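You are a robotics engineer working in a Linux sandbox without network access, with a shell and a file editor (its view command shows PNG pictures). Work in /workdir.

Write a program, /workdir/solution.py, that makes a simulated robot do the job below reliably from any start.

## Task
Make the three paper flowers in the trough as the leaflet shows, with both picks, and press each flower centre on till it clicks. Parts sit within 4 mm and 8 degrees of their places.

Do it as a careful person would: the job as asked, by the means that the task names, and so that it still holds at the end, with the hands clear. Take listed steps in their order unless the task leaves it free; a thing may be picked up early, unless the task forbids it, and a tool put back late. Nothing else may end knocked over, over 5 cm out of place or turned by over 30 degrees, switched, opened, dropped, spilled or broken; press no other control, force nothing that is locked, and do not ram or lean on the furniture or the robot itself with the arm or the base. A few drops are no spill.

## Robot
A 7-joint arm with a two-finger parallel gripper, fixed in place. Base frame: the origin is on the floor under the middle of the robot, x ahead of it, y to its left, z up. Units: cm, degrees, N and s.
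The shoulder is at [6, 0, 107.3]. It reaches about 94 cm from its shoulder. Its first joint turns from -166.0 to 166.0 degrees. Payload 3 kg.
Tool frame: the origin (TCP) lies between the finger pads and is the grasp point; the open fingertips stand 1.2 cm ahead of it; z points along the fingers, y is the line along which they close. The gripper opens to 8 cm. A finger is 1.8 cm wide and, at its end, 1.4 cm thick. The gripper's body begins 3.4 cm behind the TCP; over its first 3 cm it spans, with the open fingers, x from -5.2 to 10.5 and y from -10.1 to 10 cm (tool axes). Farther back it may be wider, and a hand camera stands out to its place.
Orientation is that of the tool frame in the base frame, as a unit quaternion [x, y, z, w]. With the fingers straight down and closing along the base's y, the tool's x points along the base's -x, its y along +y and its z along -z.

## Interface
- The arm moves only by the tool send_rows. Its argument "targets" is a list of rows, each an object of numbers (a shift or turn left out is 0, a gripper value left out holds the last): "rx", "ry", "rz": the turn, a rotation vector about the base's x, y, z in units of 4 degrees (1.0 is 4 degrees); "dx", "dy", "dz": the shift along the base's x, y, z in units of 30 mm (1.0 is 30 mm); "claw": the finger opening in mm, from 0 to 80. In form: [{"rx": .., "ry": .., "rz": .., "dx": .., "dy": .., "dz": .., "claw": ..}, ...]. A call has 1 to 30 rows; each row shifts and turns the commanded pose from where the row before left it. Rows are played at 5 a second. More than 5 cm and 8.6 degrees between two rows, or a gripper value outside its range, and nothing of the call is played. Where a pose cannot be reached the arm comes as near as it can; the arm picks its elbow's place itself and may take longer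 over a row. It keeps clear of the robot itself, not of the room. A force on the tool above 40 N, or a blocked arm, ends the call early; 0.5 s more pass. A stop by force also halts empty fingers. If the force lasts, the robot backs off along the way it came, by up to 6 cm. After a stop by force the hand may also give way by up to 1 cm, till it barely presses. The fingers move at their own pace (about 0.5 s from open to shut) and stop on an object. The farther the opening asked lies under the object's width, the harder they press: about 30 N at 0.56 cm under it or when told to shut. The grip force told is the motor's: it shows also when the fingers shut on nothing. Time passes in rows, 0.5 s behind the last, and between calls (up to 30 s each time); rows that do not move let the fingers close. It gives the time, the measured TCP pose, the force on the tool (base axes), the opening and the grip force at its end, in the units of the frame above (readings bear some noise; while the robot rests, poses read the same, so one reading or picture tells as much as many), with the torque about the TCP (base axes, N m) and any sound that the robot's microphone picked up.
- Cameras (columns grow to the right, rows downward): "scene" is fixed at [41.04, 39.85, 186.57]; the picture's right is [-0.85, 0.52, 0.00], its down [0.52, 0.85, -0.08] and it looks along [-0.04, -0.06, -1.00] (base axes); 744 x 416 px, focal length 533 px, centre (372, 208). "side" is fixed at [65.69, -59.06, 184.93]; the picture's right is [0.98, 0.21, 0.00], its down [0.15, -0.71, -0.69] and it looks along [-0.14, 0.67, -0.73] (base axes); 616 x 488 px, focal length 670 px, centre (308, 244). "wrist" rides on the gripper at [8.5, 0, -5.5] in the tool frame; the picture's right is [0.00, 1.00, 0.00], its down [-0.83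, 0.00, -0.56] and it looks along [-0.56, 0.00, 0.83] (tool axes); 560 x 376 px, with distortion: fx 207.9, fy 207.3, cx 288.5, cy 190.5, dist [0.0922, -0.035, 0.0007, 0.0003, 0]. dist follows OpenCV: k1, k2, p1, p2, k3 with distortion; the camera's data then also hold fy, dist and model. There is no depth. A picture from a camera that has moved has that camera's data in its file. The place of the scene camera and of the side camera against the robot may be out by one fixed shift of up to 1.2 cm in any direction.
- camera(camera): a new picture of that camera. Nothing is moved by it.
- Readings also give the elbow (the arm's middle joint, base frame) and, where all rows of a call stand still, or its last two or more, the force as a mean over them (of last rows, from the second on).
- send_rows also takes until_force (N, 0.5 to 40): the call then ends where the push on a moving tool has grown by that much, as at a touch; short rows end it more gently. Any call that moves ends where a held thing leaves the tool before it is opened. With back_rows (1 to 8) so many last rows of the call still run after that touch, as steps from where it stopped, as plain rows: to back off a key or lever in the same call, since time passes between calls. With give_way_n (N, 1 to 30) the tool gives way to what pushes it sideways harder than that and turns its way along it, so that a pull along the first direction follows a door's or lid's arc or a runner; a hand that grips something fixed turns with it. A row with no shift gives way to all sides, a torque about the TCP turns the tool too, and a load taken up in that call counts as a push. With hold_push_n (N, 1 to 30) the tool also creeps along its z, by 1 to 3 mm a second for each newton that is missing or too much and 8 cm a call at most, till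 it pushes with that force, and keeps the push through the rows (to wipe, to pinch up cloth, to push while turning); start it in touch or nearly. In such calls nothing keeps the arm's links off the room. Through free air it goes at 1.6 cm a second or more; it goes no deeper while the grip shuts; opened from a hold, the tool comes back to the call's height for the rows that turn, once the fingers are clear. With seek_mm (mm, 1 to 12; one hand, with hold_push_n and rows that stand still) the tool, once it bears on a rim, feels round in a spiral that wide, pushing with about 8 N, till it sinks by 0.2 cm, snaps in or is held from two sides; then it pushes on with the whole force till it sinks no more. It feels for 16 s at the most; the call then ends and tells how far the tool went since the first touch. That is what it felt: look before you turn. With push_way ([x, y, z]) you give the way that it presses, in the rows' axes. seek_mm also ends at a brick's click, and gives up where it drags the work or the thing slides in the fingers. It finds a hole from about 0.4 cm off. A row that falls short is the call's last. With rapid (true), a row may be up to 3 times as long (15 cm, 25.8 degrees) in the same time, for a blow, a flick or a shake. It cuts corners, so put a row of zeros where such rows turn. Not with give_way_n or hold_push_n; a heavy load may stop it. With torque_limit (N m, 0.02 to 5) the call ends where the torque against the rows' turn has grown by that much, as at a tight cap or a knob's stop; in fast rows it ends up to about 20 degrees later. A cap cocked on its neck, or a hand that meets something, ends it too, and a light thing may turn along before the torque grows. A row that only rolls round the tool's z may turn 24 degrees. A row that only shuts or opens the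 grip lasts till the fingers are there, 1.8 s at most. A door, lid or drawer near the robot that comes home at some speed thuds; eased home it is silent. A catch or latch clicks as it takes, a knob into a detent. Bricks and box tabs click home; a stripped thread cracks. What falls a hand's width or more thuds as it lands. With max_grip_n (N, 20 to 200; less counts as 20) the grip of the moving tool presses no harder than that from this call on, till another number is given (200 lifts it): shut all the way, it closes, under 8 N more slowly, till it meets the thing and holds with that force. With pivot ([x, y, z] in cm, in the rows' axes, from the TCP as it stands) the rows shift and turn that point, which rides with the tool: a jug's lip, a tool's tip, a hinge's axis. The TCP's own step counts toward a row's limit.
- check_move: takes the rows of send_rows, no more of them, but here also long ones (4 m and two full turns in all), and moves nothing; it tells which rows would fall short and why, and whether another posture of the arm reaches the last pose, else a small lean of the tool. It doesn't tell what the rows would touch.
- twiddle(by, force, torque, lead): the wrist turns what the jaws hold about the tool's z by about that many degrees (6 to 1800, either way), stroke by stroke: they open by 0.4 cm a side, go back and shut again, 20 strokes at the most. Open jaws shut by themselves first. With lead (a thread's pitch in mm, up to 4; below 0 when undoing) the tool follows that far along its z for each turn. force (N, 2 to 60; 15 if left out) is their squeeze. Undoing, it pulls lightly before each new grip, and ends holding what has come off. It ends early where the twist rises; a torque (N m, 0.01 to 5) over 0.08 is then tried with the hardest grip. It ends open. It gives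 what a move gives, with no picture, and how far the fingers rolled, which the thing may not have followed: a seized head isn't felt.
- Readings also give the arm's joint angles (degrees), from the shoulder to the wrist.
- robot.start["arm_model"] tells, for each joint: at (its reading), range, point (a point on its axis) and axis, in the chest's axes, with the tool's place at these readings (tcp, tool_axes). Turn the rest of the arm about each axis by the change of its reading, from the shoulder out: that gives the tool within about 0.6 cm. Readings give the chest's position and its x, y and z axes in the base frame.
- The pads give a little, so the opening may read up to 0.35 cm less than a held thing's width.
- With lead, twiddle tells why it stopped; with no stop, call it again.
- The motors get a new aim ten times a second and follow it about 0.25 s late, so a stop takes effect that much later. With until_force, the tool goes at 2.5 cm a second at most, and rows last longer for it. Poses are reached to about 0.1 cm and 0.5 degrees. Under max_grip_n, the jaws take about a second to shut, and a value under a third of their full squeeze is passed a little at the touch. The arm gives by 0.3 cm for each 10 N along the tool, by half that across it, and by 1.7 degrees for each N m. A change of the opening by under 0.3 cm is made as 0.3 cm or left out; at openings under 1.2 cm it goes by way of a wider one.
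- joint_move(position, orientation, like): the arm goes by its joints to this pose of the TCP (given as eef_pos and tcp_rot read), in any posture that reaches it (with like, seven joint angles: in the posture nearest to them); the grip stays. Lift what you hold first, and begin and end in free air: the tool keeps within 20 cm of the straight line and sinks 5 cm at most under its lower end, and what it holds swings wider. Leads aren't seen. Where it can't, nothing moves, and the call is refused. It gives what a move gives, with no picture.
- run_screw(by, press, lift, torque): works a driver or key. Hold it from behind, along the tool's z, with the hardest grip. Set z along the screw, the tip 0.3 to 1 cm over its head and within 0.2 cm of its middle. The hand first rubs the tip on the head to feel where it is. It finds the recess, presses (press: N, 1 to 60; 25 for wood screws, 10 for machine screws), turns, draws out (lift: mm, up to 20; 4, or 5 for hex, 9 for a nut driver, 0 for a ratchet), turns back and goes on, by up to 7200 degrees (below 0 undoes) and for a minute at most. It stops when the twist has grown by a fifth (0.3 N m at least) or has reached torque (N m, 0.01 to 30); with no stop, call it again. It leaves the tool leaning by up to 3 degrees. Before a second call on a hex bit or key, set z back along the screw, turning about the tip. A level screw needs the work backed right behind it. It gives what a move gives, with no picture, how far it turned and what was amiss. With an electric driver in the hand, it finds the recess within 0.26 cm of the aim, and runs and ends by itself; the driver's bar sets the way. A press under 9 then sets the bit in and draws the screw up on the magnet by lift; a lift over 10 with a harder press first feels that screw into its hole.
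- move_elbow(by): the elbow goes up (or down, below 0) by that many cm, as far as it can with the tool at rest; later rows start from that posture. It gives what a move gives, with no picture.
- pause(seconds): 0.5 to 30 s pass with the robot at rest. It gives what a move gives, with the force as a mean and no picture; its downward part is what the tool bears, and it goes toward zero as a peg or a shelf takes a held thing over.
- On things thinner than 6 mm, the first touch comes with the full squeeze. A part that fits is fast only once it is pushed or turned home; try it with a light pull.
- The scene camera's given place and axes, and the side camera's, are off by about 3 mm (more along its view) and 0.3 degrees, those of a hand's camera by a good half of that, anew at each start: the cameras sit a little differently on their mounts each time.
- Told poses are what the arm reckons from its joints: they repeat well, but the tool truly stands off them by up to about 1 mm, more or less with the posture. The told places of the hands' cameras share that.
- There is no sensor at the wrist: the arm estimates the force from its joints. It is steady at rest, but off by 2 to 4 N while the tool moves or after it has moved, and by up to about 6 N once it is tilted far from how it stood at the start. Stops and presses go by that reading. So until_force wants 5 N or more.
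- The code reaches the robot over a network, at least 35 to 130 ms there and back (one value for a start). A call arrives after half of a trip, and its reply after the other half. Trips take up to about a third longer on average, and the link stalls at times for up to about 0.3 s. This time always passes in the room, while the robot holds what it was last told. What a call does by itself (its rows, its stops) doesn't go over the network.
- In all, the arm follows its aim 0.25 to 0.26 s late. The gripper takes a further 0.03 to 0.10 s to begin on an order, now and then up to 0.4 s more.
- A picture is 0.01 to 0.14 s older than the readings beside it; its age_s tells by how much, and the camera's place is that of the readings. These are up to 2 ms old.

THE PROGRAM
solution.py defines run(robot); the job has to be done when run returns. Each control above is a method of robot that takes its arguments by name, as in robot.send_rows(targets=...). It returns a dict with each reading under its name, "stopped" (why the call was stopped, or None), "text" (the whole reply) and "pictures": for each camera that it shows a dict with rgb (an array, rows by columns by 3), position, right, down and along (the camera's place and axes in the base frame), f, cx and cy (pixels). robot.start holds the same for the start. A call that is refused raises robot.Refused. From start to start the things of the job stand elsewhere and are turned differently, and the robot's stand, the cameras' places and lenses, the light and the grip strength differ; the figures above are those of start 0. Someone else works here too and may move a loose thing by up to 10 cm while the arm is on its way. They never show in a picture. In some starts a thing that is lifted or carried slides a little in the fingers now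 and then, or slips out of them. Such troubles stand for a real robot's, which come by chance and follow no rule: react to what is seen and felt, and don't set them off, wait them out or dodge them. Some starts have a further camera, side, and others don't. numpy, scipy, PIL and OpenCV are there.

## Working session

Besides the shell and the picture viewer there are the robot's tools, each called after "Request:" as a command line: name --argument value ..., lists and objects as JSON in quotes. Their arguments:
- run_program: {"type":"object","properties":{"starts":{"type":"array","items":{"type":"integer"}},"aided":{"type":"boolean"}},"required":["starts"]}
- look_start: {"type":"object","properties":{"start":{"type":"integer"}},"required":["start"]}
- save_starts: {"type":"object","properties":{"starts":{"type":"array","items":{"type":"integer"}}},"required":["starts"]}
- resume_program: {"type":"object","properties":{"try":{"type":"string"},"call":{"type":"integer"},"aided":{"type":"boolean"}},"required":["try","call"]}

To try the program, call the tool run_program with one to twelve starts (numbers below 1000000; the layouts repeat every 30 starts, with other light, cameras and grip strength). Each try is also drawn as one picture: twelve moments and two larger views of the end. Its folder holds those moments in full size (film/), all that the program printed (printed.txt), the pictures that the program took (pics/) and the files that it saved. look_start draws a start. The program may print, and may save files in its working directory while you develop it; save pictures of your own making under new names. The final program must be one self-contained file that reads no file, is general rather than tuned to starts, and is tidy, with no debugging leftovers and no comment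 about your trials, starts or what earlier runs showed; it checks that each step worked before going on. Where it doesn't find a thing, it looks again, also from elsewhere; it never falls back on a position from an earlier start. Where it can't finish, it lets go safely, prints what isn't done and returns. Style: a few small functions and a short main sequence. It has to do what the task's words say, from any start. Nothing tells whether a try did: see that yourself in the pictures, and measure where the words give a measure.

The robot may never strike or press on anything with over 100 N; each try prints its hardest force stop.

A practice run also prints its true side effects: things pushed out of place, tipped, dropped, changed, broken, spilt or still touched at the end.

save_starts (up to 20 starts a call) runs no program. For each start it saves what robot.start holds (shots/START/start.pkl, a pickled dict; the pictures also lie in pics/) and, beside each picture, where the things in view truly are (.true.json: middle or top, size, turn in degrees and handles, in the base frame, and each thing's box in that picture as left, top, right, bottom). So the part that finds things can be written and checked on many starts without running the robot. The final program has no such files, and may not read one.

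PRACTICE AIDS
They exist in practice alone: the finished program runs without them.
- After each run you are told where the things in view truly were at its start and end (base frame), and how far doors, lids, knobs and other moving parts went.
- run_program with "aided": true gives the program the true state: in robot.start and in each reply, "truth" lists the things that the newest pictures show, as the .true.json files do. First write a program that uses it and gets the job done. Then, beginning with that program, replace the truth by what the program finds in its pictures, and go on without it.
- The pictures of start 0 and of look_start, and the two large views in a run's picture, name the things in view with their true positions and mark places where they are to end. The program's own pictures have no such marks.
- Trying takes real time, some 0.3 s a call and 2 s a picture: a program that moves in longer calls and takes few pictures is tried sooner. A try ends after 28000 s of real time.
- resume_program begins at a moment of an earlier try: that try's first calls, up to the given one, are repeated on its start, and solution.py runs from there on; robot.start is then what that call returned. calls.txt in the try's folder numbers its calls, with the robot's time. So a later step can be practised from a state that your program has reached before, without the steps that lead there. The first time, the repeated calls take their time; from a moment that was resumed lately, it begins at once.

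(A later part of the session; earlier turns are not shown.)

```bash
cd /workdir && wc -l src/*.py && cat src/e_job.py
```

```text
   64 src/a_geometry.py
  194 src/b_things.py
  264 src/c_vision.py
  120 src/d_arm.py
  747 src/e_job.py
   65 src/z_dev.py
 1454 total
# ---------------------------------------------------------------- the job

def vantage(point, height, swing=0.0):
    """An upright hand at this height, with the point in the clear part of the camera's picture."""
    heading = bearing(point[:3] - SHOULDER) + swing
    position = carry(shift(*point[:2]) @ turn(z=heading), [8.5 - 0.45 * (height + 5.5 - TABLE), 0, height])
    out = position[:2] - SHOULDER[:2]
    height = max(height, min(norm(out) + 7, 100))
    reach = np.clip(norm(out), 32, 75 - 0.45 * max(height - 100, 0))
    return hand_at([*(SHOULDER[:2] + out * reach / norm(out)), height], heading)


def has_slipped(before, after):
    """Tells whether two poses of a part in the hand differ by more than a measurement does."""
    return norm((after - before)[:3, 3]) > 0.2 or norm(turn_of(after @ inv(before))) > 6


class Job:
    """What is known about the table, and the steps that change it."""

    def __init__(self, robot):
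        self.robot, self.arm = robot, Arm(robot)
        self.trough, self.leaflet, self.racks = make_trough(), make_leaflet(), make_racks()
        self.rack_tray, self.peg_tray = make_tray(), make_tray()
        self.parts = make_parts(self.trough)
        self.done = []
        self.held = self.hold = self.first_hold = self.origin = None

    # ---- keeping clear

    def obstacles(self, near, without=()):
        things = [self.trough, self.leaflet, self.racks, self.rack_tray, self.peg_tray] + self.parts
        boxes = [carry(thing.pose, thing.solid) for thing in things if thing.local is not None and thing not in without]
        pegs = carry(self.peg_tray.pose, PEGS[:0 if self.peg_tray in without else None])
        for part in self.parts:
            if part in without and part.local is not None:
                pegs = pegs[norm(pegs.mean(1) - part.pose[:3, 3], axis=1) > 0.7]
        boxes = np.vstack(boxes + [pegs, [TABLE_TOP - (0, 0, 0.9)]])
        return boxes[norm(near[:2].clip(boxes.min(1)[:, :2], boxes.max(1)[:, :2]) - near[:2], axis=1) < 25]

    def floors(self):
        """The table and the trays' floors, which the fingertips may come close to."""
        return np.array([TABLE_TOP] + [carry(tray.pose, FLOOR) for tray in (self.rack_tray, self.peg_tray)])

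    def is_free(self, poses, margin):
        """Tells whether the open hand, with what it holds, keeps that far from everything in these poses."""
        body = bounds(hand_shape(8))
        body = np.r_[body, carry(self.hold, self.held.solid)] if self.held else body
        return all(clearance(carry(pose, body), np.r_[self.obstacles(pose[:3, 3]), self.floors()]) > margin
                   for pose in poses)

    def travel(self, pose, gap=None):
        """Goes up, across above everything, and down to the pose."""
        arm = self.arm
        hang = 1.2 if self.held is None else max(self.hold[2, 3], 1.2)
        if norm((pose - arm.aim)[:2, 3]) + norm(turn_of(pose @ inv(arm.aim))) / 5 > 0.5:
            for height in OVER_ALL + hang + np.arange(0, 16, 3):
                start, end = (raised(stop, max(height - stop[2, 3], 0)) for stop in (arm.aim, pose))
                if self.is_free(path(start, end), 0.8):
                    break
            if start[2, 3] > arm.aim[2, 3] + 0.2:
                arm.go(start)
            arm.go(end, gap)
        if not np.allclose(arm.aim, pose, atol=0.01):
            arm.go(pose, gap)

    def keep_low(self, goal):
        """Carries a part toward the goal without rising, as far as the way is free. So it has less far to fall."""
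        start = end = self.arm.aim
        for pose in path(start, raised(goal, (start - goal)[2, 3]), 2):
            if strain(pose) > strain(start) + 1 or not self.is_free([raised(pose, z) for z in (0, 4, 8)], 1):
                break
            end = pose
        if norm((end - start)[:3, 3]) > 2:
            self.arm.go(end)

    def beside(self, hand):
        """A pose to one side of this one, as low as is safe: a picture from each of the two tells depth."""
        for height, y in itertools.product(range(0, 16, 2), (7, -7, 4, -4)):
            pose, over = raised(hand @ shift(y=y), height), raised(hand, height)
            if self.is_free(path(pose, over) + [pose, raised(pose, 4)], 1) and self.arm.reaches(pose):
                break
        return pose, over

    def easiest(self, hands, gap, without, limit=12.0, slack=0.0, load=(), move=None):
        """Of these poses of the hand, the one that is easiest to reach from above: (cost, pose)."""
        best, body = (limit, None), np.array([*bounds(hand_shape(gap)), *load])
        for cost, hand in sorted(((max(strain(h), strain(raised(h, 15))), h) for h in hands), key=lambda c: c[0]):
            if cost < best[0]:
                stops = [hand] if move is None else [hand, move @ hand]
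                swept = np.vstack([carry(raised(stop, z), body) for stop in stops for z in (slack, 2, 4, 7)])
                room = clearance(swept, self.obstacles(hand[:3, 3], without))
                cost += max(1.2 - room, 0) + 40 * max(0.2 - room, 0)
                if cost < best[0] and min(room, clearance(swept, self.floors())) > 0.05 and self.arm.reaches(hand):
                    best = cost, hand
        return best if best[1] is not None else (np.inf, None)

    def plan_release(self, part, hold, slack=0.0):
        """The hand's pose for letting the part go. Leaves and rings may slide the last of the way down the stem."""
        if tilt_of(hold) < (155 if part.kind == 'centre' else 120):
            return np.inf, None
        seat, plans = level(part.base.pose @ part.seat), []
        drops = {'leaves': np.arange(max(part.depth - 3.1 - hold[2, 3], 0), part.depth - 1.3, 0.7),
                 'ring': (0.1, 0.55, 0.8)}
        for k, drop in enumerate(drops.get(part.kind, [0])):
            hands = [raised(seat, drop) @ spin @ inv(hold) for spin in part.spins()]
            cost, hand = self.easiest(hands, part.width + 0.8, (part, part.base.host and part.base),
                                      slack=slack * (part.kind != 'ring'))
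            plans.append((cost + 0.5 * k, hand))
        return min(plans, key=lambda plan: plan[0])

    def plan_set_down(self, part, hold):
        """The hand's pose for putting a part on a free spot of the racks' tray, from where it is easy to take.

        A stem or a pick is laid so that a leaning hand can take it. The others are set as upright as can be.
        """
        def error(lean):
            tilt = tilt_of(hand_at((0, 0, 0), 0, lean) @ hold)
            return abs(tilt - 90) if laid else max(tilt - 10, 0)

        laid = part.base is self.trough
        lean = min(range(-43, 23), key=lambda lean: error(lean) + 0.1 * abs(lean))
        corners = np.vstack([*carry(hold, np.vstack(part.pieces)), hand_shape(0)[0]])
        height = 0.7 - carry(hand_at((0, 0, 0), 0, lean), corners)[:, 2].min()
        spots = carry(self.racks.pose, [(x, y, height) for x in (-6, 0, 6) for y in (5, 10)])
        hands = [hand_at(spot, heading, lean) for spot in spots for heading in range(0, 360, 24)]
        if laid:
            hands = [hand for hand in hands if strain(hand_at(hand[:3, 3], bearing((hand @ hold)[:3, 2]), -43)) < 3]
        cost, hand = self.easiest(hands, part.width + 0.8, (part,), load=carry(hold, part.solid))
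        return cost + 10 + 0.2 * min(max(error(lean) - 10, 0), 30), hand

    def plan_grasp(self, part):
        """The hand's pose in the part's frame with which both taking and placing it are easiest: (cost, pose)."""
        best, slack = (35.0, None), 0.5 * (tilt_of(part.pose) > 50)
        for extra, hands in part.grasps():
            cost, hand = self.easiest(hands, part.width + 0.8, (part,), min(best[0] - extra - 0.3, 16), slack)
            if hand is not None:
                placing = self.plan_release(part, inv(hand) @ part.pose)[0]
                if placing == np.inf and part.kind in WHEN_LYING:
                    placing = self.plan_set_down(part, inv(hand) @ part.pose)[0]
                best = min(best, (extra + cost + placing, hand), key=lambda plan: plan[0])
        note('plan', part, best)
        return (np.inf, None) if best[1] is None else (best[0], inv(part.pose) @ best[1])

    # ---- finding things

    def look_at(self, point, height, swing=0.0):
        poses = [vantage(point, z, swing) for z in range(height, 126, 2)]
        free = (pose for pose in poses if self.is_free([pose, raised(pose, 4), raised(pose, 8)], 1))
        self.travel(next(free, poses[-1]), None if self.held else 8)
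        return self.arm.look()

    def mask(self, view, things):
        """The pixels that these things cover, as far as it is known where they are."""
        covered = [view.silhouette(thing.solid, thing.pose) for thing in things if thing.local is not None]
        return grown(np.any(covered + [view.hidden], axis=0), 1)

    def read_table(self, view):
        """Finds both trays and the trough in one picture; tells whether all are there."""
        trays = sorted(find_trays(view), key=lambda pose: -max(self.rack_match(view, pose)[0], 0))
        if len(trays) != 2:
            return False
        for tray, pose in zip((self.rack_tray, self.peg_tray), trays):
            tray.put(pose)
            tray.home = pose[:3, 3]
        middle, trays = (trays[0] + trays[1])[:3, 3] / 2, [(self.rack_tray.pieces, pose) for pose in trays]
        ignore = np.any([view.silhouette(*tray) for tray in trays], axis=0)
        rests = [shift(z=TABLE) @ turn(z=angle) for angle in range(0, 360, 15)]
        score, pose = find(view, self.trough, rests, middle, 25, FLAT, ignore)
        if score < 0.12:
            return False
        self.trough.put(pose)
        note('table', self, view)
        return True

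    def rack_match(self, view, tray):
        return max((slide(view, self.racks, tray @ turn(z=angle), 1) for angle in (0, 180)), key=lambda match: match[0])

    def survey(self):
        """Looks over the table, which lies under the scene camera, from high up."""
        scene = self.robot.start['pictures']['scene']
        middle = np.array(scene['position']) + np.multiply(scene['along'], scene['position'][2] - TABLE)
        for reach, swing, height in (38, 0, 113), (38, 0, 122), (48, 0, 120), (40, 15, 120), (40, -15, 120):
            heading = bearing(middle - SHOULDER) + swing
            pose = hand_at(carry(shift(*SHOULDER[:2]) @ turn(z=heading), (reach, 0, height)), heading)
            self.arm.swing_to(pose)
            self.arm.go(pose, 8)
            error, share = mount_error(self.arm.look(), self.arm.gap)
            self.arm.mount_error += error * (share > 0.5)
            if self.read_table(self.arm.look()):
                self.find_leaflet()
                return self.find_trough()
        raise Trouble('the trays and the trough were not all found')

    def find_leaflet(self):
        """It stands behind the trays, and the hand has to keep clear of it."""
        middle = (self.rack_tray.pose + self.peg_tray.pose)[:3, 3] / 2
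        away = bearing(middle - SHOULDER)
        point = middle + carry(turn(z=away), (20, 0, 0))
        rests = [shift(z=TABLE) @ turn(z=away - angle) @ turn(x=59.3) for angle in range(50, 131, 8)]
        for height, swing in (104, 0), (106, -30), (106, 30), (112, 0):
            view = self.look_at(point, height, swing)
            ignore = self.mask(view, [self.trough, self.racks])
            score, pose = find(view, self.leaflet, rests, point, 30, FLAT, ignore)
            note('leaflet', self, view, score, pose)
            if score > 0.45:
                return self.leaflet.put(pose)
        raise Trouble('the leaflet was not found')

    def find_trough(self):
        """Looks at the trough from close by. Once its holes are filled, it is taken to face the same way as before."""
        trough = self.trough
        for height, swing in (97, 0), (104, 0), (100, 35), (100, -35):
            view = self.look_at(trough.pose[:3, 3], height, swing)
            angles = range(-60, 61, 12) if self.done else range(0, 360, 15)
            rests = [placed_at(trough.pose @ turn(z=angle), [0, 0, TABLE]) for angle in angles]
            rough = find(view, trough, rests, trough.pose[:3, 3], 18, FLAT, self.mask(view, [self.leaflet]))[1]
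            fits = [fit(trough, pose @ shift(x) @ turn(z=flip), [view], FLAT) for pose in (trough.pose, rough)
                    for x in (-1, 0, 1) for flip in ((0,) if self.done else (0, 180)) if pose is not None]
            score, pose = max(((merit(view, trough, *result), result[0]) for result in fits), key=lambda m: m[0])
            note('trough', self, view, score, pose)
            if score > 0.25 - 0.008 * len(self.done):
                return trough.put(level(pose))
        raise Trouble('the trough was not found')

    def find_in_racks(self, swing):
        """Sees which picks and stems stand where in the racks."""
        view = self.look_at(self.rack_tray.pose[:3, 3], 101, swing)
        trays = [pose for pose in find_trays(view) if norm((pose - self.rack_tray.pose)[:3, 3]) < 20]
        pose, share = fit(self.racks, self.rack_match(view, (trays + [self.rack_tray.pose])[0])[1], [view], FLAT)
        note('racks', self, view, share, pose)
        if share < 0.5:
            raise Trouble('the racks were not found')
        self.racks.put(level(pose))
        self.rack_tray.put(level(pose))
        for part in self.loose(*self.racks.places):
            matches = [slide(view, part, self.racks.pose @ place, 0.2) for place in self.racks.places[part.kind]]
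            k = np.argmax([score for score, _ in matches])
            note('found', part, view, matches[k][0], matches[k][1])
            part.put(self.racks.pose @ self.racks.places[part.kind][k] if matches[k][0] > 0.12 else None)
        return view

    def find_on_pegs(self, swing):
        """Sees where the leaves and the petal rings are."""
        view = self.look_at(self.peg_tray.pose[:3, 3], 98, swing)
        for pose in find_trays(view):
            if norm((pose - self.peg_tray.pose)[:3, 3]) < 20:
                self.peg_tray.put(pose)
        ignore = ~view.silhouette(self.peg_tray.pieces, raised(self.peg_tray.pose, 0.5))
        ignore = ~grown(~ignore, 4) | self.mask(view, [self.trough] + self.done)
        for part in self.loose('leaves', 'ring'):
            rests = [shift(z=PEG_TOP) @ turn(z=angle) for angle in range(0, 360 // part.turns, 12)]
            score, pose = find(view, part, rests, self.peg_tray.pose[:3, 3], 22, FLAT, ignore)
            note('found', part, view, score, pose)
            on_peg = score > 0.3 and norm(PEGS.mean(1) - carry(inv(self.peg_tray.pose), pose[:3, 3]), axis=1).min() < 1.5
            part.put(level(pose) if on_peg else None)
            ignore |= self.mask(view, [part]) if part.kind == 'leaves' else False
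< truncated lines 266-465 >
...lf.held
        pads = shift(*carry(self.first_hold, (0, 0, part.size[2]))) if part.kind == 'ring' else shift(z=0.6)
        swivels = {'centre': (0,), 'ring': (0, 10, -10, 20, -20, 33, -33)}.get(part.kind, (0, 10, -10, 20, -20))
        rolls = (0, 8, -8, 16, -16) if part.kind == 'pick' else (0,)
        holds = [pads @ turn(x, y) @ inv(pads) @ self.first_hold for y in swivels for x in rolls]
        holds += [self.first_hold @ turn(z=spin) for spin in (12, -12, 24, -24) if part.kind == 'leaves']
        holds = [raised(hold, z) for z in (0, 0.3, 0.6, -0.3) for hold in holds]
        hold, share = best_fit(part, holds, [view.from_tool()], (0.005, 0.04, 0.2, 2, 3 if any(swivels) else 0.3, 3),
                               0.6, 0.15, frame=pads, reaches=CLOSE)
        note('held', part, view, share, hold, self.hold)
        if share < 0.4 or self.arm.gap < max(part.width - 0.7, 0.3):
            raise Trouble(f'the {part.name} is not in the hand')
        self.hold = hold
        if has_slipped(self.first_hold, hold):
            self.first_hold = hold

    def see_base(self, part, views):
        """Measures where the trough is, and how the stem that takes the part leans; tells whether both were seen."""
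        poses = [view.tool @ self.hold if self.held else part.pose for view in views]
        views = [view.hiding(view.silhouette(part.pieces, pose)) for view, pose in zip(views, poses)]
        covers = [np.any([view.silhouette(p.pieces, p.pose) for p in self.done] + [view.hidden], 0) for view in views]
        bare = [view.hiding(cover) for view, cover in zip(views, covers)]
        pose, share = fit_resting(self.trough, raised(self.trough.pose, TABLE - self.trough.pose[2, 3]), bare,
                                  (0.3, 0.3, 0.1, 0.1, 0.1, 2), (8, 5, 3, 2) if self.trough.marks else (3, 2))
        note('base', self.trough, views[-1], share, pose)
        if share < 0.4 or seen_share(bare[-1], self.trough, pose) < 0.3:
            return False
        self.trough.put(level(pose))
        return self.see_stem(part.base, views) if part.base.host else True

    def see_stem(self, stem, views):
        """Measures how a stem leans in its hole, by its bare end or by its top ring, whichever is clearer."""
        upright, worn = self.trough.pose @ stem.seat, [part for part in self.done if part.base is stem]
        bare = max([4] + [part.seat[2, 3] + part.size[2] for part in worn]) - 0.2
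        fits = [fit(stem, upright, views, (0.02, 0.02, 0.01, 1.5, 1.5, 0.01), above=bare, reaches=CLOSE)]
        for ring in worn[1:][-1:]:
            guide = Thing(ring.name, ring.colours, [carry(ring.local, piece) for piece in ring.pieces], 1)
            fits.append(fit(guide, upright, views, (0.02, 0.02, 0.1, 1.5, 1.5, 4), reaches=CLOSE))
        pose, share = max(fits, key=lambda result: result[1])
        note('stem', stem, views[-1], share, pose)
        stem.put(upright @ turn(*turn_of(inv(upright) @ pose)[:2]), self.trough)
        return share > 0.25

    def mouth(self, part):
        """The part's pose where it begins to go into the trough or onto its stem."""
        return placed_at(self.trough.pose @ part.seat, carry(part.base.pose @ part.seat, (0, 0, part.depth)))

    def line_up(self, part, release, gap):
        """Brings the held part to gap above its place, by looks from the side and from above; gives the way down."""
        arm = self.arm
        self.keep_low(release)
        spin = level(inv(level(part.base.pose @ part.seat)) @ release @ self.hold)
        spin = placed_at(spin, np.zeros(3))
        way = gap + self.mouth(part)[2, 3] - (release @ self.hold)[2, 3]
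        for _ in range(3):
            above = raised(self.mouth(part) @ spin, gap) @ inv(self.hold)
            aside = raised(above, max(OVER_ALL - self.mouth(part)[2, 3] - gap, 0)) @ shift(y=6)
            aside = min(aside, aside @ shift(y=-12), key=lambda pose: norm(pose[:3, 3] - SHOULDER))
            self.travel(aside if tilt_of(aside) > 150 else vantage(self.trough.pose[:3, 3], 98))
            views = [arm.look()]
            self.see_held(views[0])
            if self.see_base(part, views):
                break
            self.find_trough()
        else:
            raise Trouble(f'the place of the {part.name} was not seen')
        self.travel(raised(self.mouth(part) @ spin, gap) @ inv(self.hold))
        arm.settle(arm.aim)
        for _ in range(5):
            views[1:] = [arm.look()]
            self.see_held(views[1])
            if not self.see_base(part, views):
                self.find_trough()
                raise Trouble(f'the place of the {part.name} was lost from sight')
            now, goal = views[1].tool @ self.hold, raised(self.mouth(part) @ spin, gap)
            miss, twist = (goal - now)[:3, 3], turn_of(goal @ inv(now))
            note('miss', miss, twist)
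            if norm(miss[:2]) < 0.04 and norm(twist) < 2:
                break
            arm.settle((goal @ inv(now) if norm(twist) > 2 else shift(*miss)) @ arm.aim)
        else:
            miss[:] = 0
        return shift(*miss) @ arm.aim, way

    def put_in(self, part, release):
        """Lowers the part into its place and lets go. After a miss it aims off along the camera's view."""
        arm = self.arm
        gap = 2.5 if part.kind == 'ring' else 1.0
        start, way = self.line_up(part, release, gap)
        arm.clicked = False
        if part.offset:
            start = shift(*carry(turn(z=heading_of(start)), (part.offset, 0, 0))) @ start
            arm.settle(start)
        if part.kind == 'ring':
            self.thread(part, raised(start, -gap))
            arm.go(raised(start, -way), step=0.4)
        elif not arm.play(path(arm.aim, raised(start, -way), 0.4), until_force=6):
            if start[2, 3] - arm.pose[2, 3] < min(way - 0.4, gap + 0.7):
                arm.go(start, step=1)
                part.offset = next(part.offsets)
                raise Trouble(f'the {part.name} did not go in')
            arm.play([raised(arm.aim, 0.2)])
        self.let_go(part)
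        part.put(part.base.pose @ part.seat, part.base)

    def thread(self, ring, touch):
        """Eases a ring over its stem's tip. If it meets the tip, it swivels toward it in the light grip."""
        hold = self.hold
        for depth in 0.2, 0.45:
            self.arm.go(raised(touch, -depth), step=0.4)
            self.see_held(self.arm.look())
            if has_slipped(hold, self.hold):
                ring.offset -= np.clip(turn_of(self.hold @ inv(hold))[1] / 100, -0.1, 0.1)
                raise Trouble(f'the {ring.name} did not go on')

    def set_down(self, part):
        """Puts the part on a free spot, to take it anew."""
        hand = self.plan_set_down(part, self.hold)[1]
        if hand is None:
            raise Trouble(f'no room to place the {part.name}')
        self.keep_low(hand)
        self.travel(raised(hand, 2))
        self.arm.play(path(self.arm.aim, hand, 0.3), until_force=6)
        part.put(self.arm.pose @ self.hold)
        self.let_go(part)

    def let_go(self, part):
        """Opens the jaws and lifts the hand. A petal or a leaf may cling to a pad, so they open wide where they can."""
        arm, self.held = self.arm, None
        arm.jaws(part.width + 0.8)
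        for gap in part.width + np.array((2.4, 1.6) if part.kind in ('leaves', 'ring') else ()):
            if self.easiest([arm.aim], gap, (part, part.base), 99, 0.25)[1] is not None:
                arm.jaws(gap)
                break
        arm.go(raised(arm.aim, 3), step=1)

    def press_home(self, part):
        """Presses a centre on with the shut fingertips. In a grip it would slide, and they would meet the petals."""
        arm, top = self.arm, carry(part.pose, (0, 0, part.size[2] + 1.5))
        hands = [hand_at(top, heading, lean) for heading in range(0, 360, 15) for lean in (0, 10)]
        hand = self.easiest(hands, 0, (part, part.base))[1]
        if hand is None:
            raise Trouble(f'no room to press the {part.name}')
        self.travel(raised(hand, 2))
        arm.go(raised(hand, 2), 0)
        arm.settle(hand)
        while not arm.clicked and arm.reply['contact_force'][2] < 33 and hand[2, 3] - arm.pose[2, 3] < 1:
            arm.play([raised(arm.aim, -0.3)])
        arm.play(path(arm.aim, raised(hand, 2), 0.5))
        if not arm.clicked:
            raise Trouble(f'the {part.name} did not click')

    def measure(self, part):
        """Looks at a part that has been set, and notes how far it is turned; gives its height over its seat."""
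        results, above = [], 2.5 if part.base is self.trough else -9
        for swing in 0, 40, -40:
            view = self.look_at(part.pose[:3, 3], 93, swing)
            self.see_base(part, [view])
            if part.kind == 'leaves':
                view = view.hiding(view.silhouette(part.base.pieces[1:], part.base.pose))
            seat, spins = part.base.pose @ part.seat, (0, 12, -12, 24, -24) if part.turns else (0,)
            poses = [seat @ shift(z=z) @ turn(z=spin) for spin in spins for z in np.arange(0, part.depth, 0.6)]
            pose, share = best_fit(part, poses, [view], (0.05, 0.05, 0.2, 2, 2, 6), 0.6, above=above)
            note('check', part, view, share, pose)
            if share > (0.35 if swing else 0.45):
                height = (pose - seat)[2, 3]
                results.append((share + 0.15 * (height < 0.3), pose, seat, height))
                if height < 0.3:
                    break
        if not results:
            part.put(None)
            raise Trouble(f'the {part.name} is not in its place')
        _, pose, seat, height = max(results, key=lambda result: result[0])
        period = 360 / (part.turns or 1e9)
        part.angle = (bearing((inv(seat) @ pose)[:2, 0]) + period / 2) % period - period / 2
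        part.put(pose if height > 0.3 else level(seat) @ turn(z=part.angle), part.base)
        return height

    def flower_angle(self, stem):
        """How far a flower is turned as a whole. Its large ring shows how it has turned since the last look."""
        leaves, large, small = [part for part in self.done if part.base is stem]
        before = large.angle
        self.measure(large)
        for part in leaves, small:
            part.angle += large.angle - before
        return (max(leaves.angle, large.angle, small.angle) + min(leaves.angle, large.angle, small.angle)) / 2

    def turn_back(self, part, angle):
        """Turns a part on its seat. Leaves are turned by their stem, which is loose in the trough."""
        handle = part.base if part.kind == 'leaves' else part
        grips = [spin @ handle.grip @ hand_at((0, 0, 0), side) for spin in handle.spins() for side in (90, -90)]
        hand = self.easiest([level(handle.pose) @ grip for grip in grips], handle.width + 0.8, (part, part.base))[1]
        self.grip(handle, inv(level(handle.pose)) @ hand)
        axis = shift(*carry(handle.pose, (0, 0, handle.grip[2, 3])))
        self.arm.play([axis @ turn(z=a) @ inv(axis) @ self.arm.aim for a in np.linspace(0, angle, 8)])
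        self.let_go(handle)

    def check(self, part):
        """Sees that the part sits in its place, and straightens it. Pressing a centre on may turn its flower."""
        for _ in range(4):
            height = self.measure(part)
            if height > 0.3:
                raise Trouble(f'the {part.name} is not down')
            angle = self.flower_angle(part.base) if part.kind == 'centre' else part.angle
            note('sits', part.name, round(height, 2), round(angle, 1))
            if abs(angle) < {'pick': 90, 'ring': 4}.get(part.kind, 2.5):
                return
            self.turn_back(part, -angle)
        print(f'Not done well: the {part.name} may be turned')

    def recover(self, part):
        """Before a new attempt: keeps the part if it is seen in the hand, or clinging to a pad, and lifts the hand."""
        arm = self.arm
        try:
            if part.taken and part.local is None and not self.held:
                self.held = part
                arm.jaws(part.width + 0.1)
                self.see_held(arm.look())
                self.close_on(part)
            if self.held:
                self.see_held(arm.look())
        except Trouble:
            self.let_go(part)
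        arm.go(raised(arm.aim, max(OVER_ALL + 4 - arm.aim[2, 3], 0)), step=1.5)

    def fetch(self, part, at_home):
        """Takes the part into the hand, or else makes room for that; tells whether it is held."""
        if not part.host:
            self.search(part, at_home)
        cost, grasp = self.plan_grasp(part)
        if cost > 10 + 25 * part.taken and self.draw_tray(part, cost - 4):
            return False
        if grasp is not None and part.misses < 2:
            part.misses += part.taken
            self.take(part, grasp)
        elif grasp is not None or not self.push_leaflet(part):
            self.drag(part)
        part.misses = 0
        return self.held is not None

    def fix(self, part):
        """Puts the held part in its place, or else sets it down for a better grip; tells whether it is in place."""
        release = self.plan_release(part, self.hold, 0.25)[1]
        if release is None:
            self.set_down(part)
            return False
        self.put_in(part, release)
        if part.kind == 'centre' and not self.arm.clicked:
            self.press_home(part)
        self.check(part)
        return True

    def mount(self, part):
        """One step of the leaflet."""
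        for attempt in range(13):
            try:
                if attempt:
                    self.recover(part)
                if (self.held or self.fetch(part, attempt % 3 < 2 and not part.taken)) and self.fix(part):
                    break
            except Trouble as trouble:
                print(f'Trying again: {trouble}')
                note('TROUBLE', trouble)
        else:
            raise Trouble(f'the {part.name} could not be set')
        self.done.append(part)
        if part.base is self.trough:
            marks = self.trough.marks
            marks.pop(np.argmin([norm(mark.mean(0)[:2] - part.seat[:2, 3]) for mark in marks]))

    def withdraw(self):
        """Takes a held part back to where it came from, and lifts the hand clear."""
        if self.held:
            self.travel(raised(self.origin, 4))
            self.arm.play(path(self.arm.aim, self.origin, 0.5), until_force=6)
            self.let_go(self.held)
        self.arm.go(raised(self.arm.aim, max(102 - self.arm.aim[2, 3], 0)))


def run(robot):
    job = Job(robot)
    try:
        job.survey()
        for part in job.parts:
            job.mount(part)
    except (Trouble, robot.Refused) as trouble:
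        print(f'Not done ({trouble}):', ', '.join(part.name for part in job.parts if part not in job.done))
    try:
        job.withdraw()
    except (Trouble, robot.Refused) as trouble:
        print(f'The hand may not be clear: {trouble}')
```

```bash
cd /workdir && sed -n 262,470p src/e_job.py
```

```text
            views = [self.look_at(place, height, swing) for swing in (-35, 35)]
            return [view.hiding(self.mask(view, masked)) for view in views]

        views = views_of(point, 95)
        for other in [part] if part.kind in ('leaves', 'ring') else {part, *self.loose('centre')}:
            score, pose = locate(other, views, point, 22)
            note('found', other, views[0], score, pose)
            if score > (0.1 if other is part else 0.3):
                other.put(pose)
        if part.local is not None:
            middle = carry(part.pose, part.middle)
            views = views_of(middle, 83)
            rests = sum(part.rests(), []) if part.kind == 'centre' else [part.pose @ turn(x) for x in (0, 180)]
            poses = [part.pose] + [shift(*(middle - carry(rest, part.middle))) @ rest for rest in rests]
            tilt = 1 if part.kind == 'centre' else 10
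            pose, share = best_fit(part, poses, views, (0.5, 0.5, 0.5, tilt, tilt, 10), 1, frame=shift(*middle))
            note('close', part, views[-1], share, pose)
            part.put(None)
            if share > 0.5 and max(merit(view, part, pose, share) for view in views) > 0.15:
                self.put_loose(part, pose)

    def put_loose(self, part, pose):
        """Takes a measured pose. Nearly upright counts as upright about the grip, and nothing lies under a floor."""
        if tilt_of(pose) < 8:
            pose = placed_at(level(pose), carry(pose, part.grip[:3, 3]) - level(pose)[:3, :3] @ part.grip[:3, 3])
        part.put(raised(pose, max(self.sunk(part, pose), 0)), part.host)

    def sunk(self, part, pose):
        """How far the part's lowest point lies under the table or the tray's floor."""
        points = carry(pose, np.vstack(part.pieces))
        low = points[points[:, 2].argmin()]
        return (TRAY_FLOOR if self.rack_tray.holds(low) or self.peg_tray.holds(low) else TABLE) - low[2]

    def loose(self, *kinds):
        return [part for part in self.parts if part.kind in (kinds or [part.kind]) and part not in self.done]

    def search(self, part, at_home):
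        """Looks for the part where the kit keeps it, and failing that all over the table."""
        start = self.racks.pose[:3, 3] if part.last_place is None else part.last_place
        for swing in 0, 35:
            part.put(None)
            self.find_on_pegs(swing) if part.kind in ('leaves', 'ring') else self.find_in_racks(swing)
            if part.kind == 'centre' or not at_home:
                break
            if part.local is not None:
                return
        part.put(None)
        racks, trough, pegs = (thing.pose[:3, 3] for thing in (self.racks, self.trough, self.peg_tray))
        points = [(racks + trough) / 2, trough, (pegs + trough) / 2, pegs]
        points += list(carry(self.racks.pose, [(x, y, 0) for x in (-11, 11) for y in (-15, 9)]))
        masked = [self.leaflet] + self.done + [twin for twin in self.parts if twin.name == part.name and twin is not part]
        for more in [self.trough, self.racks], []:
            for point in sorted([start] + points, key=lambda point: norm(point - start)):
                self.find_astray(part, point, masked + more)
                if part.local is not None:
                    return
        raise Trouble(f'the {part.name} was not found')

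    # ---- taking and placing

    def grip(self, part, grasp):
        """Looks at the part from the side and from just above, goes down to it and closes the jaws."""
        arm, views, lying = self.arm, [], tilt_of(part.pose) > 50
        hand, above = raised(part.pose @ grasp, 4), -9 if lying else {'pick': 2.5, 'stem': 5.2}.get(part.kind, -9)
        aside, over = self.beside(hand)
        self.travel(aside, part.width + 0.8 + 1.5 * (part.kind in ('stem', 'leaves')))
        for stops in (), (over, hand):
            for stop in stops:
                arm.go(stop)
            views.append(arm.look())
            pose, share = fit_resting(part, part.pose, views, (0.4, 0.4, 0.2 if stops else 0.01, 1, 1, 5), above=above)
            note('close', part, views[-1], share, pose)
            if share < 0.35 or seen_share(views[-1], part, pose, above) < 0.25:
                part.put(None)
                raise Trouble(f'the {part.name} is no longer where it was')
            self.put_loose(part, pose)
        hand = part.pose @ grasp
        arm.go(raised(hand, 2), part.width + 0.8)
        arm.go(raised(hand, 0.5 * lying), step=1, until_force=12)
        arm.settle(raised(hand, 0.5 * lying))
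        if lying:
            arm.play(path(arm.aim, hand, 0.08), until_force=5)
        self.close_on(part)

    def close_on(self, part):
        """A hard grip would crack a ring, so the jaws close a little farther each time, until its petals are felt."""
        arm, gap = self.arm, part.width - 0.02
        if part.kind != 'ring':
            return arm.jaws(part.width - 1.2, 30 if part.kind == 'centre' else 20)
        for k in range(15):
            arm.jaws(gap)
            force = arm.reply['gripper_force']
            arm.jaws(max(arm.gap, gap - 0.18))
            if force + arm.reply['gripper_force'] > 1.4 - 10 * min(part.width - arm.gap, 0.06):
                return
            gap = np.clip(arm.gap - 0.02, gap - 0.03, gap - 0.005)
            arm.jaws(part.width + 0.5 + 0.11 * (k % 4))
        raise Trouble(f'the {part.name} was not felt')

    def draw_tray(self, part, limit):
        """Draws the part's tray a little from its place, by the rim, if that brings the grasp's cost under limit."""
        tray = min(self.rack_tray, self.peg_tray, key=lambda tray: norm((tray.pose - part.pose)[:3, 3]))
        arm, start = self.arm, tray.pose
        riders = {thing: thing.pose for thing in [tray, self.racks] + self.loose() if thing.local is not None
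                  and not thing.host and tray.holds(thing.pose[:3, 3])}
        hands = [start @ spin @ hand_at((x, 15.2, 1.75), heading)
                 for spin in tray.spins() for x in (0, -7, 7) for heading in (0, 180)]
        hand = self.easiest(hands, 2.2, [tray])[1]
        for angle in (180, 140, -140, 90, -90) if hand is not None else ():
            place = tray.home + carry(turn(z=bearing(tray.home - SHOULDER) + angle), (3.8, 0, 0))
            move = shift(*(place - start[:3, 3])[:2])
            for thing, pose in riders.items():
                thing.put(move @ pose)
            room = clearance(carry(raised(tray.pose, 0.5), tray.solid), self.obstacles(place, riders))
            note('draw', angle, round(room, 1))
            if room > 0.3 and self.easiest([move @ hand], 2.2, riders)[0] < 12 and self.plan_grasp(part)[0] < limit:
                self.travel(raised(hand, 1), 2.2)
                arm.play(path(arm.aim, raised(hand, -0.3), 0.1), until_force=5)
                arm.play([raised(arm.aim, 0.1)])
                arm.jaws(0)
                arm.go(move @ arm.aim, step=0.4)
                arm.jaws(2.2)
                arm.go(raised(arm.aim, 4), step=1)
                return True
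        for thing, pose in riders.items():
            thing.put(pose)
        return False

    def push_leaflet(self, part):
        """Pushes the leaflet back a little, at its foot, if the hand can then get at the part."""
        arm, start = self.arm, self.leaflet.pose
        back, side = bearing(start[:3, 1]), carry(inv(start), part.pose[:3, 3])[0]
        hands = [hand_at(carry(start, (x * np.sign(side), 1.5, 1.8)), back + heading, lean)
                 for x in (16, 13, 10) for heading, lean in ((0, 12), (0, 22), (180, -35))]
        hand, move = self.easiest(hands, 0, ())[1], shift(*carry(turn(z=back), (4, 0, 0)))
        self.leaflet.put(move @ start)
        if hand is None or self.plan_grasp(part)[1] is None:
            self.leaflet.put(start)
            return False
        self.travel(raised(hand, 2), 0)
        arm.go(hand, step=1, until_force=12)
        arm.play(path(arm.aim, move @ hand, 0.3), until_force=15)
        arm.go(raised(hand, 2), step=1)
        self.find_leaflet()
        return True

    def drag(self, part):
        """Draws a part that the jaws cannot get round to a better spot, with the shut fingertips pressed on it."""
        arm, start, core = self.arm, part.pose, carry(part.pose, part.pieces[0])
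        top, around = (*core.mean(0)[:2], core[:, 2].max()), self.obstacles(core[0], [part])[:-1]
        flat = level(start) if part.kind in ('leaves', 'ring') else start
        hands = [hand_at(top, heading, lean) @ shift(-0.92 * np.sign(lean), y, -1.15)
                 for heading in range(0, 360, 10) for lean in (0, 12, 22, -25, -35, -43) for y in (0, 0.6, -0.6)]
        moves = [shift(*carry(turn(z=angle), (way, 0, 0))) for way in (4, 2.5) for angle in range(0, 360, 30)]
        sweeps = [[carry(shift(*t * move[:3, 3]) @ raised(start, 0.6), part.solid) for t in (0.5, 1)] for move in moves]
        options = []
        for k in np.argsort([-clearance(np.vstack(sweep), around) for sweep in sweeps])[:8]:
            part.put(raised(moves[k] @ flat, self.sunk(part, moves[k] @ flat)))
            hand = self.easiest(hands, 0, [part], 16, move=moves[k])[1]
            if hand is not None:
                options.append((self.plan_grasp(part)[0] + len(options), hand, moves[k]))
        part.put(start)
        if not options:
            raise Trouble(f'no room to take the {part.name}')
        _, hand, move = min(options, key=lambda option: option[0])
        self.travel(raised(hand, 3), 0)
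        arm.go(raised(hand, 1), step=1, until_force=12)
        arm.play(path(arm.aim, raised(hand, -1.2), 0.1), until_force=5)
        arm.play([raised(arm.aim, -0.15)])
        arm.play(path(arm.aim, move @ arm.aim, 0.3), until_force=12)
        arm.go(raised(arm.aim, 4), step=1)
        part.taken = True

    def take(self, part, grasp):
        """Grips the part and sees how it sits in the hand, while its height is still known; then lifts it."""
        arm = self.arm
        self.grip(part, grasp)
        self.held, self.hold, self.origin = part, inv(arm.pose) @ part.pose, arm.aim
        self.hold[1, 3], part.taken, part.offset = inv(grasp)[1, 3], True, 0.0
        part.put(None)
        hold, share = best_fit(part, [shift(x) @ self.hold for x in (0, 0.3, -0.3)], [arm.look().from_tool()],
                               (0.1, 0.04, 0.005, 1, 0.3, 3), 0.6, frame=np.eye(4), reaches=CLOSE,
                               above=2.5 if part.base is self.trough else -9)
        note('rest', part, share, hold, self.hold)
        if share > 0.6:
            # Seen edge-on in the hand, a flat part is measured less well than it was from above.
            doubt = np.clip((self.hold - hold)[0, 3], -0.2, 0.2) * (0.55 if part.kind in ('leaves', 'ring') else 0)
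            self.hold = shift(doubt) @ hold
        self.first_hold = self.hold
        if arm.gap < part.width - 0.7:
            raise Trouble(f'the jaws missed the {part.name}')
        arm.go(raised(arm.aim, 3.7), step=0.8)

    def see_held(self, view):
        """Measures how the part sits in the hand, where it may slide down or swivel between the pads."""
        part = self.held
        pads = shift(*carry(self.first_hold, (0, 0, part.size[2]))) if part.kind == 'ring' else shift(z=0.6)
        swivels = {'centre': (0,), 'ring': (0, 10, -10, 20, -20, 33, -33)}.get(part.kind, (0, 10, -10, 20, -20))
        rolls = (0, 8, -8, 16, -16) if part.kind == 'pick' else (0,)
        holds = [pads @ turn(x, y) @ inv(pads) @ self.first_hold for y in swivels for x in rolls]
        holds += [self.first_hold @ turn(z=spin) for spin in (12, -12, 24, -24) if part.kind == 'leaves']
        holds = [raised(hold, z) for z in (0, 0.3, 0.6, -0.3) for hold in holds]
        hold, share = best_fit(part, holds, [view.from_tool()], (0.005, 0.04, 0.2, 2, 3 if any(swivels) else 0.3, 3),
                               0.6, 0.15, frame=pads, reaches=CLOSE)
        note('held', part, view, share, hold, self.hold)
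        if share < 0.4 or self.arm.gap < max(part.width - 0.7, 0.3):
            raise Trouble(f'the {part.name} is not in the hand')
        self.hold = hold
        if has_slipped(self.first_hold, hold):
```

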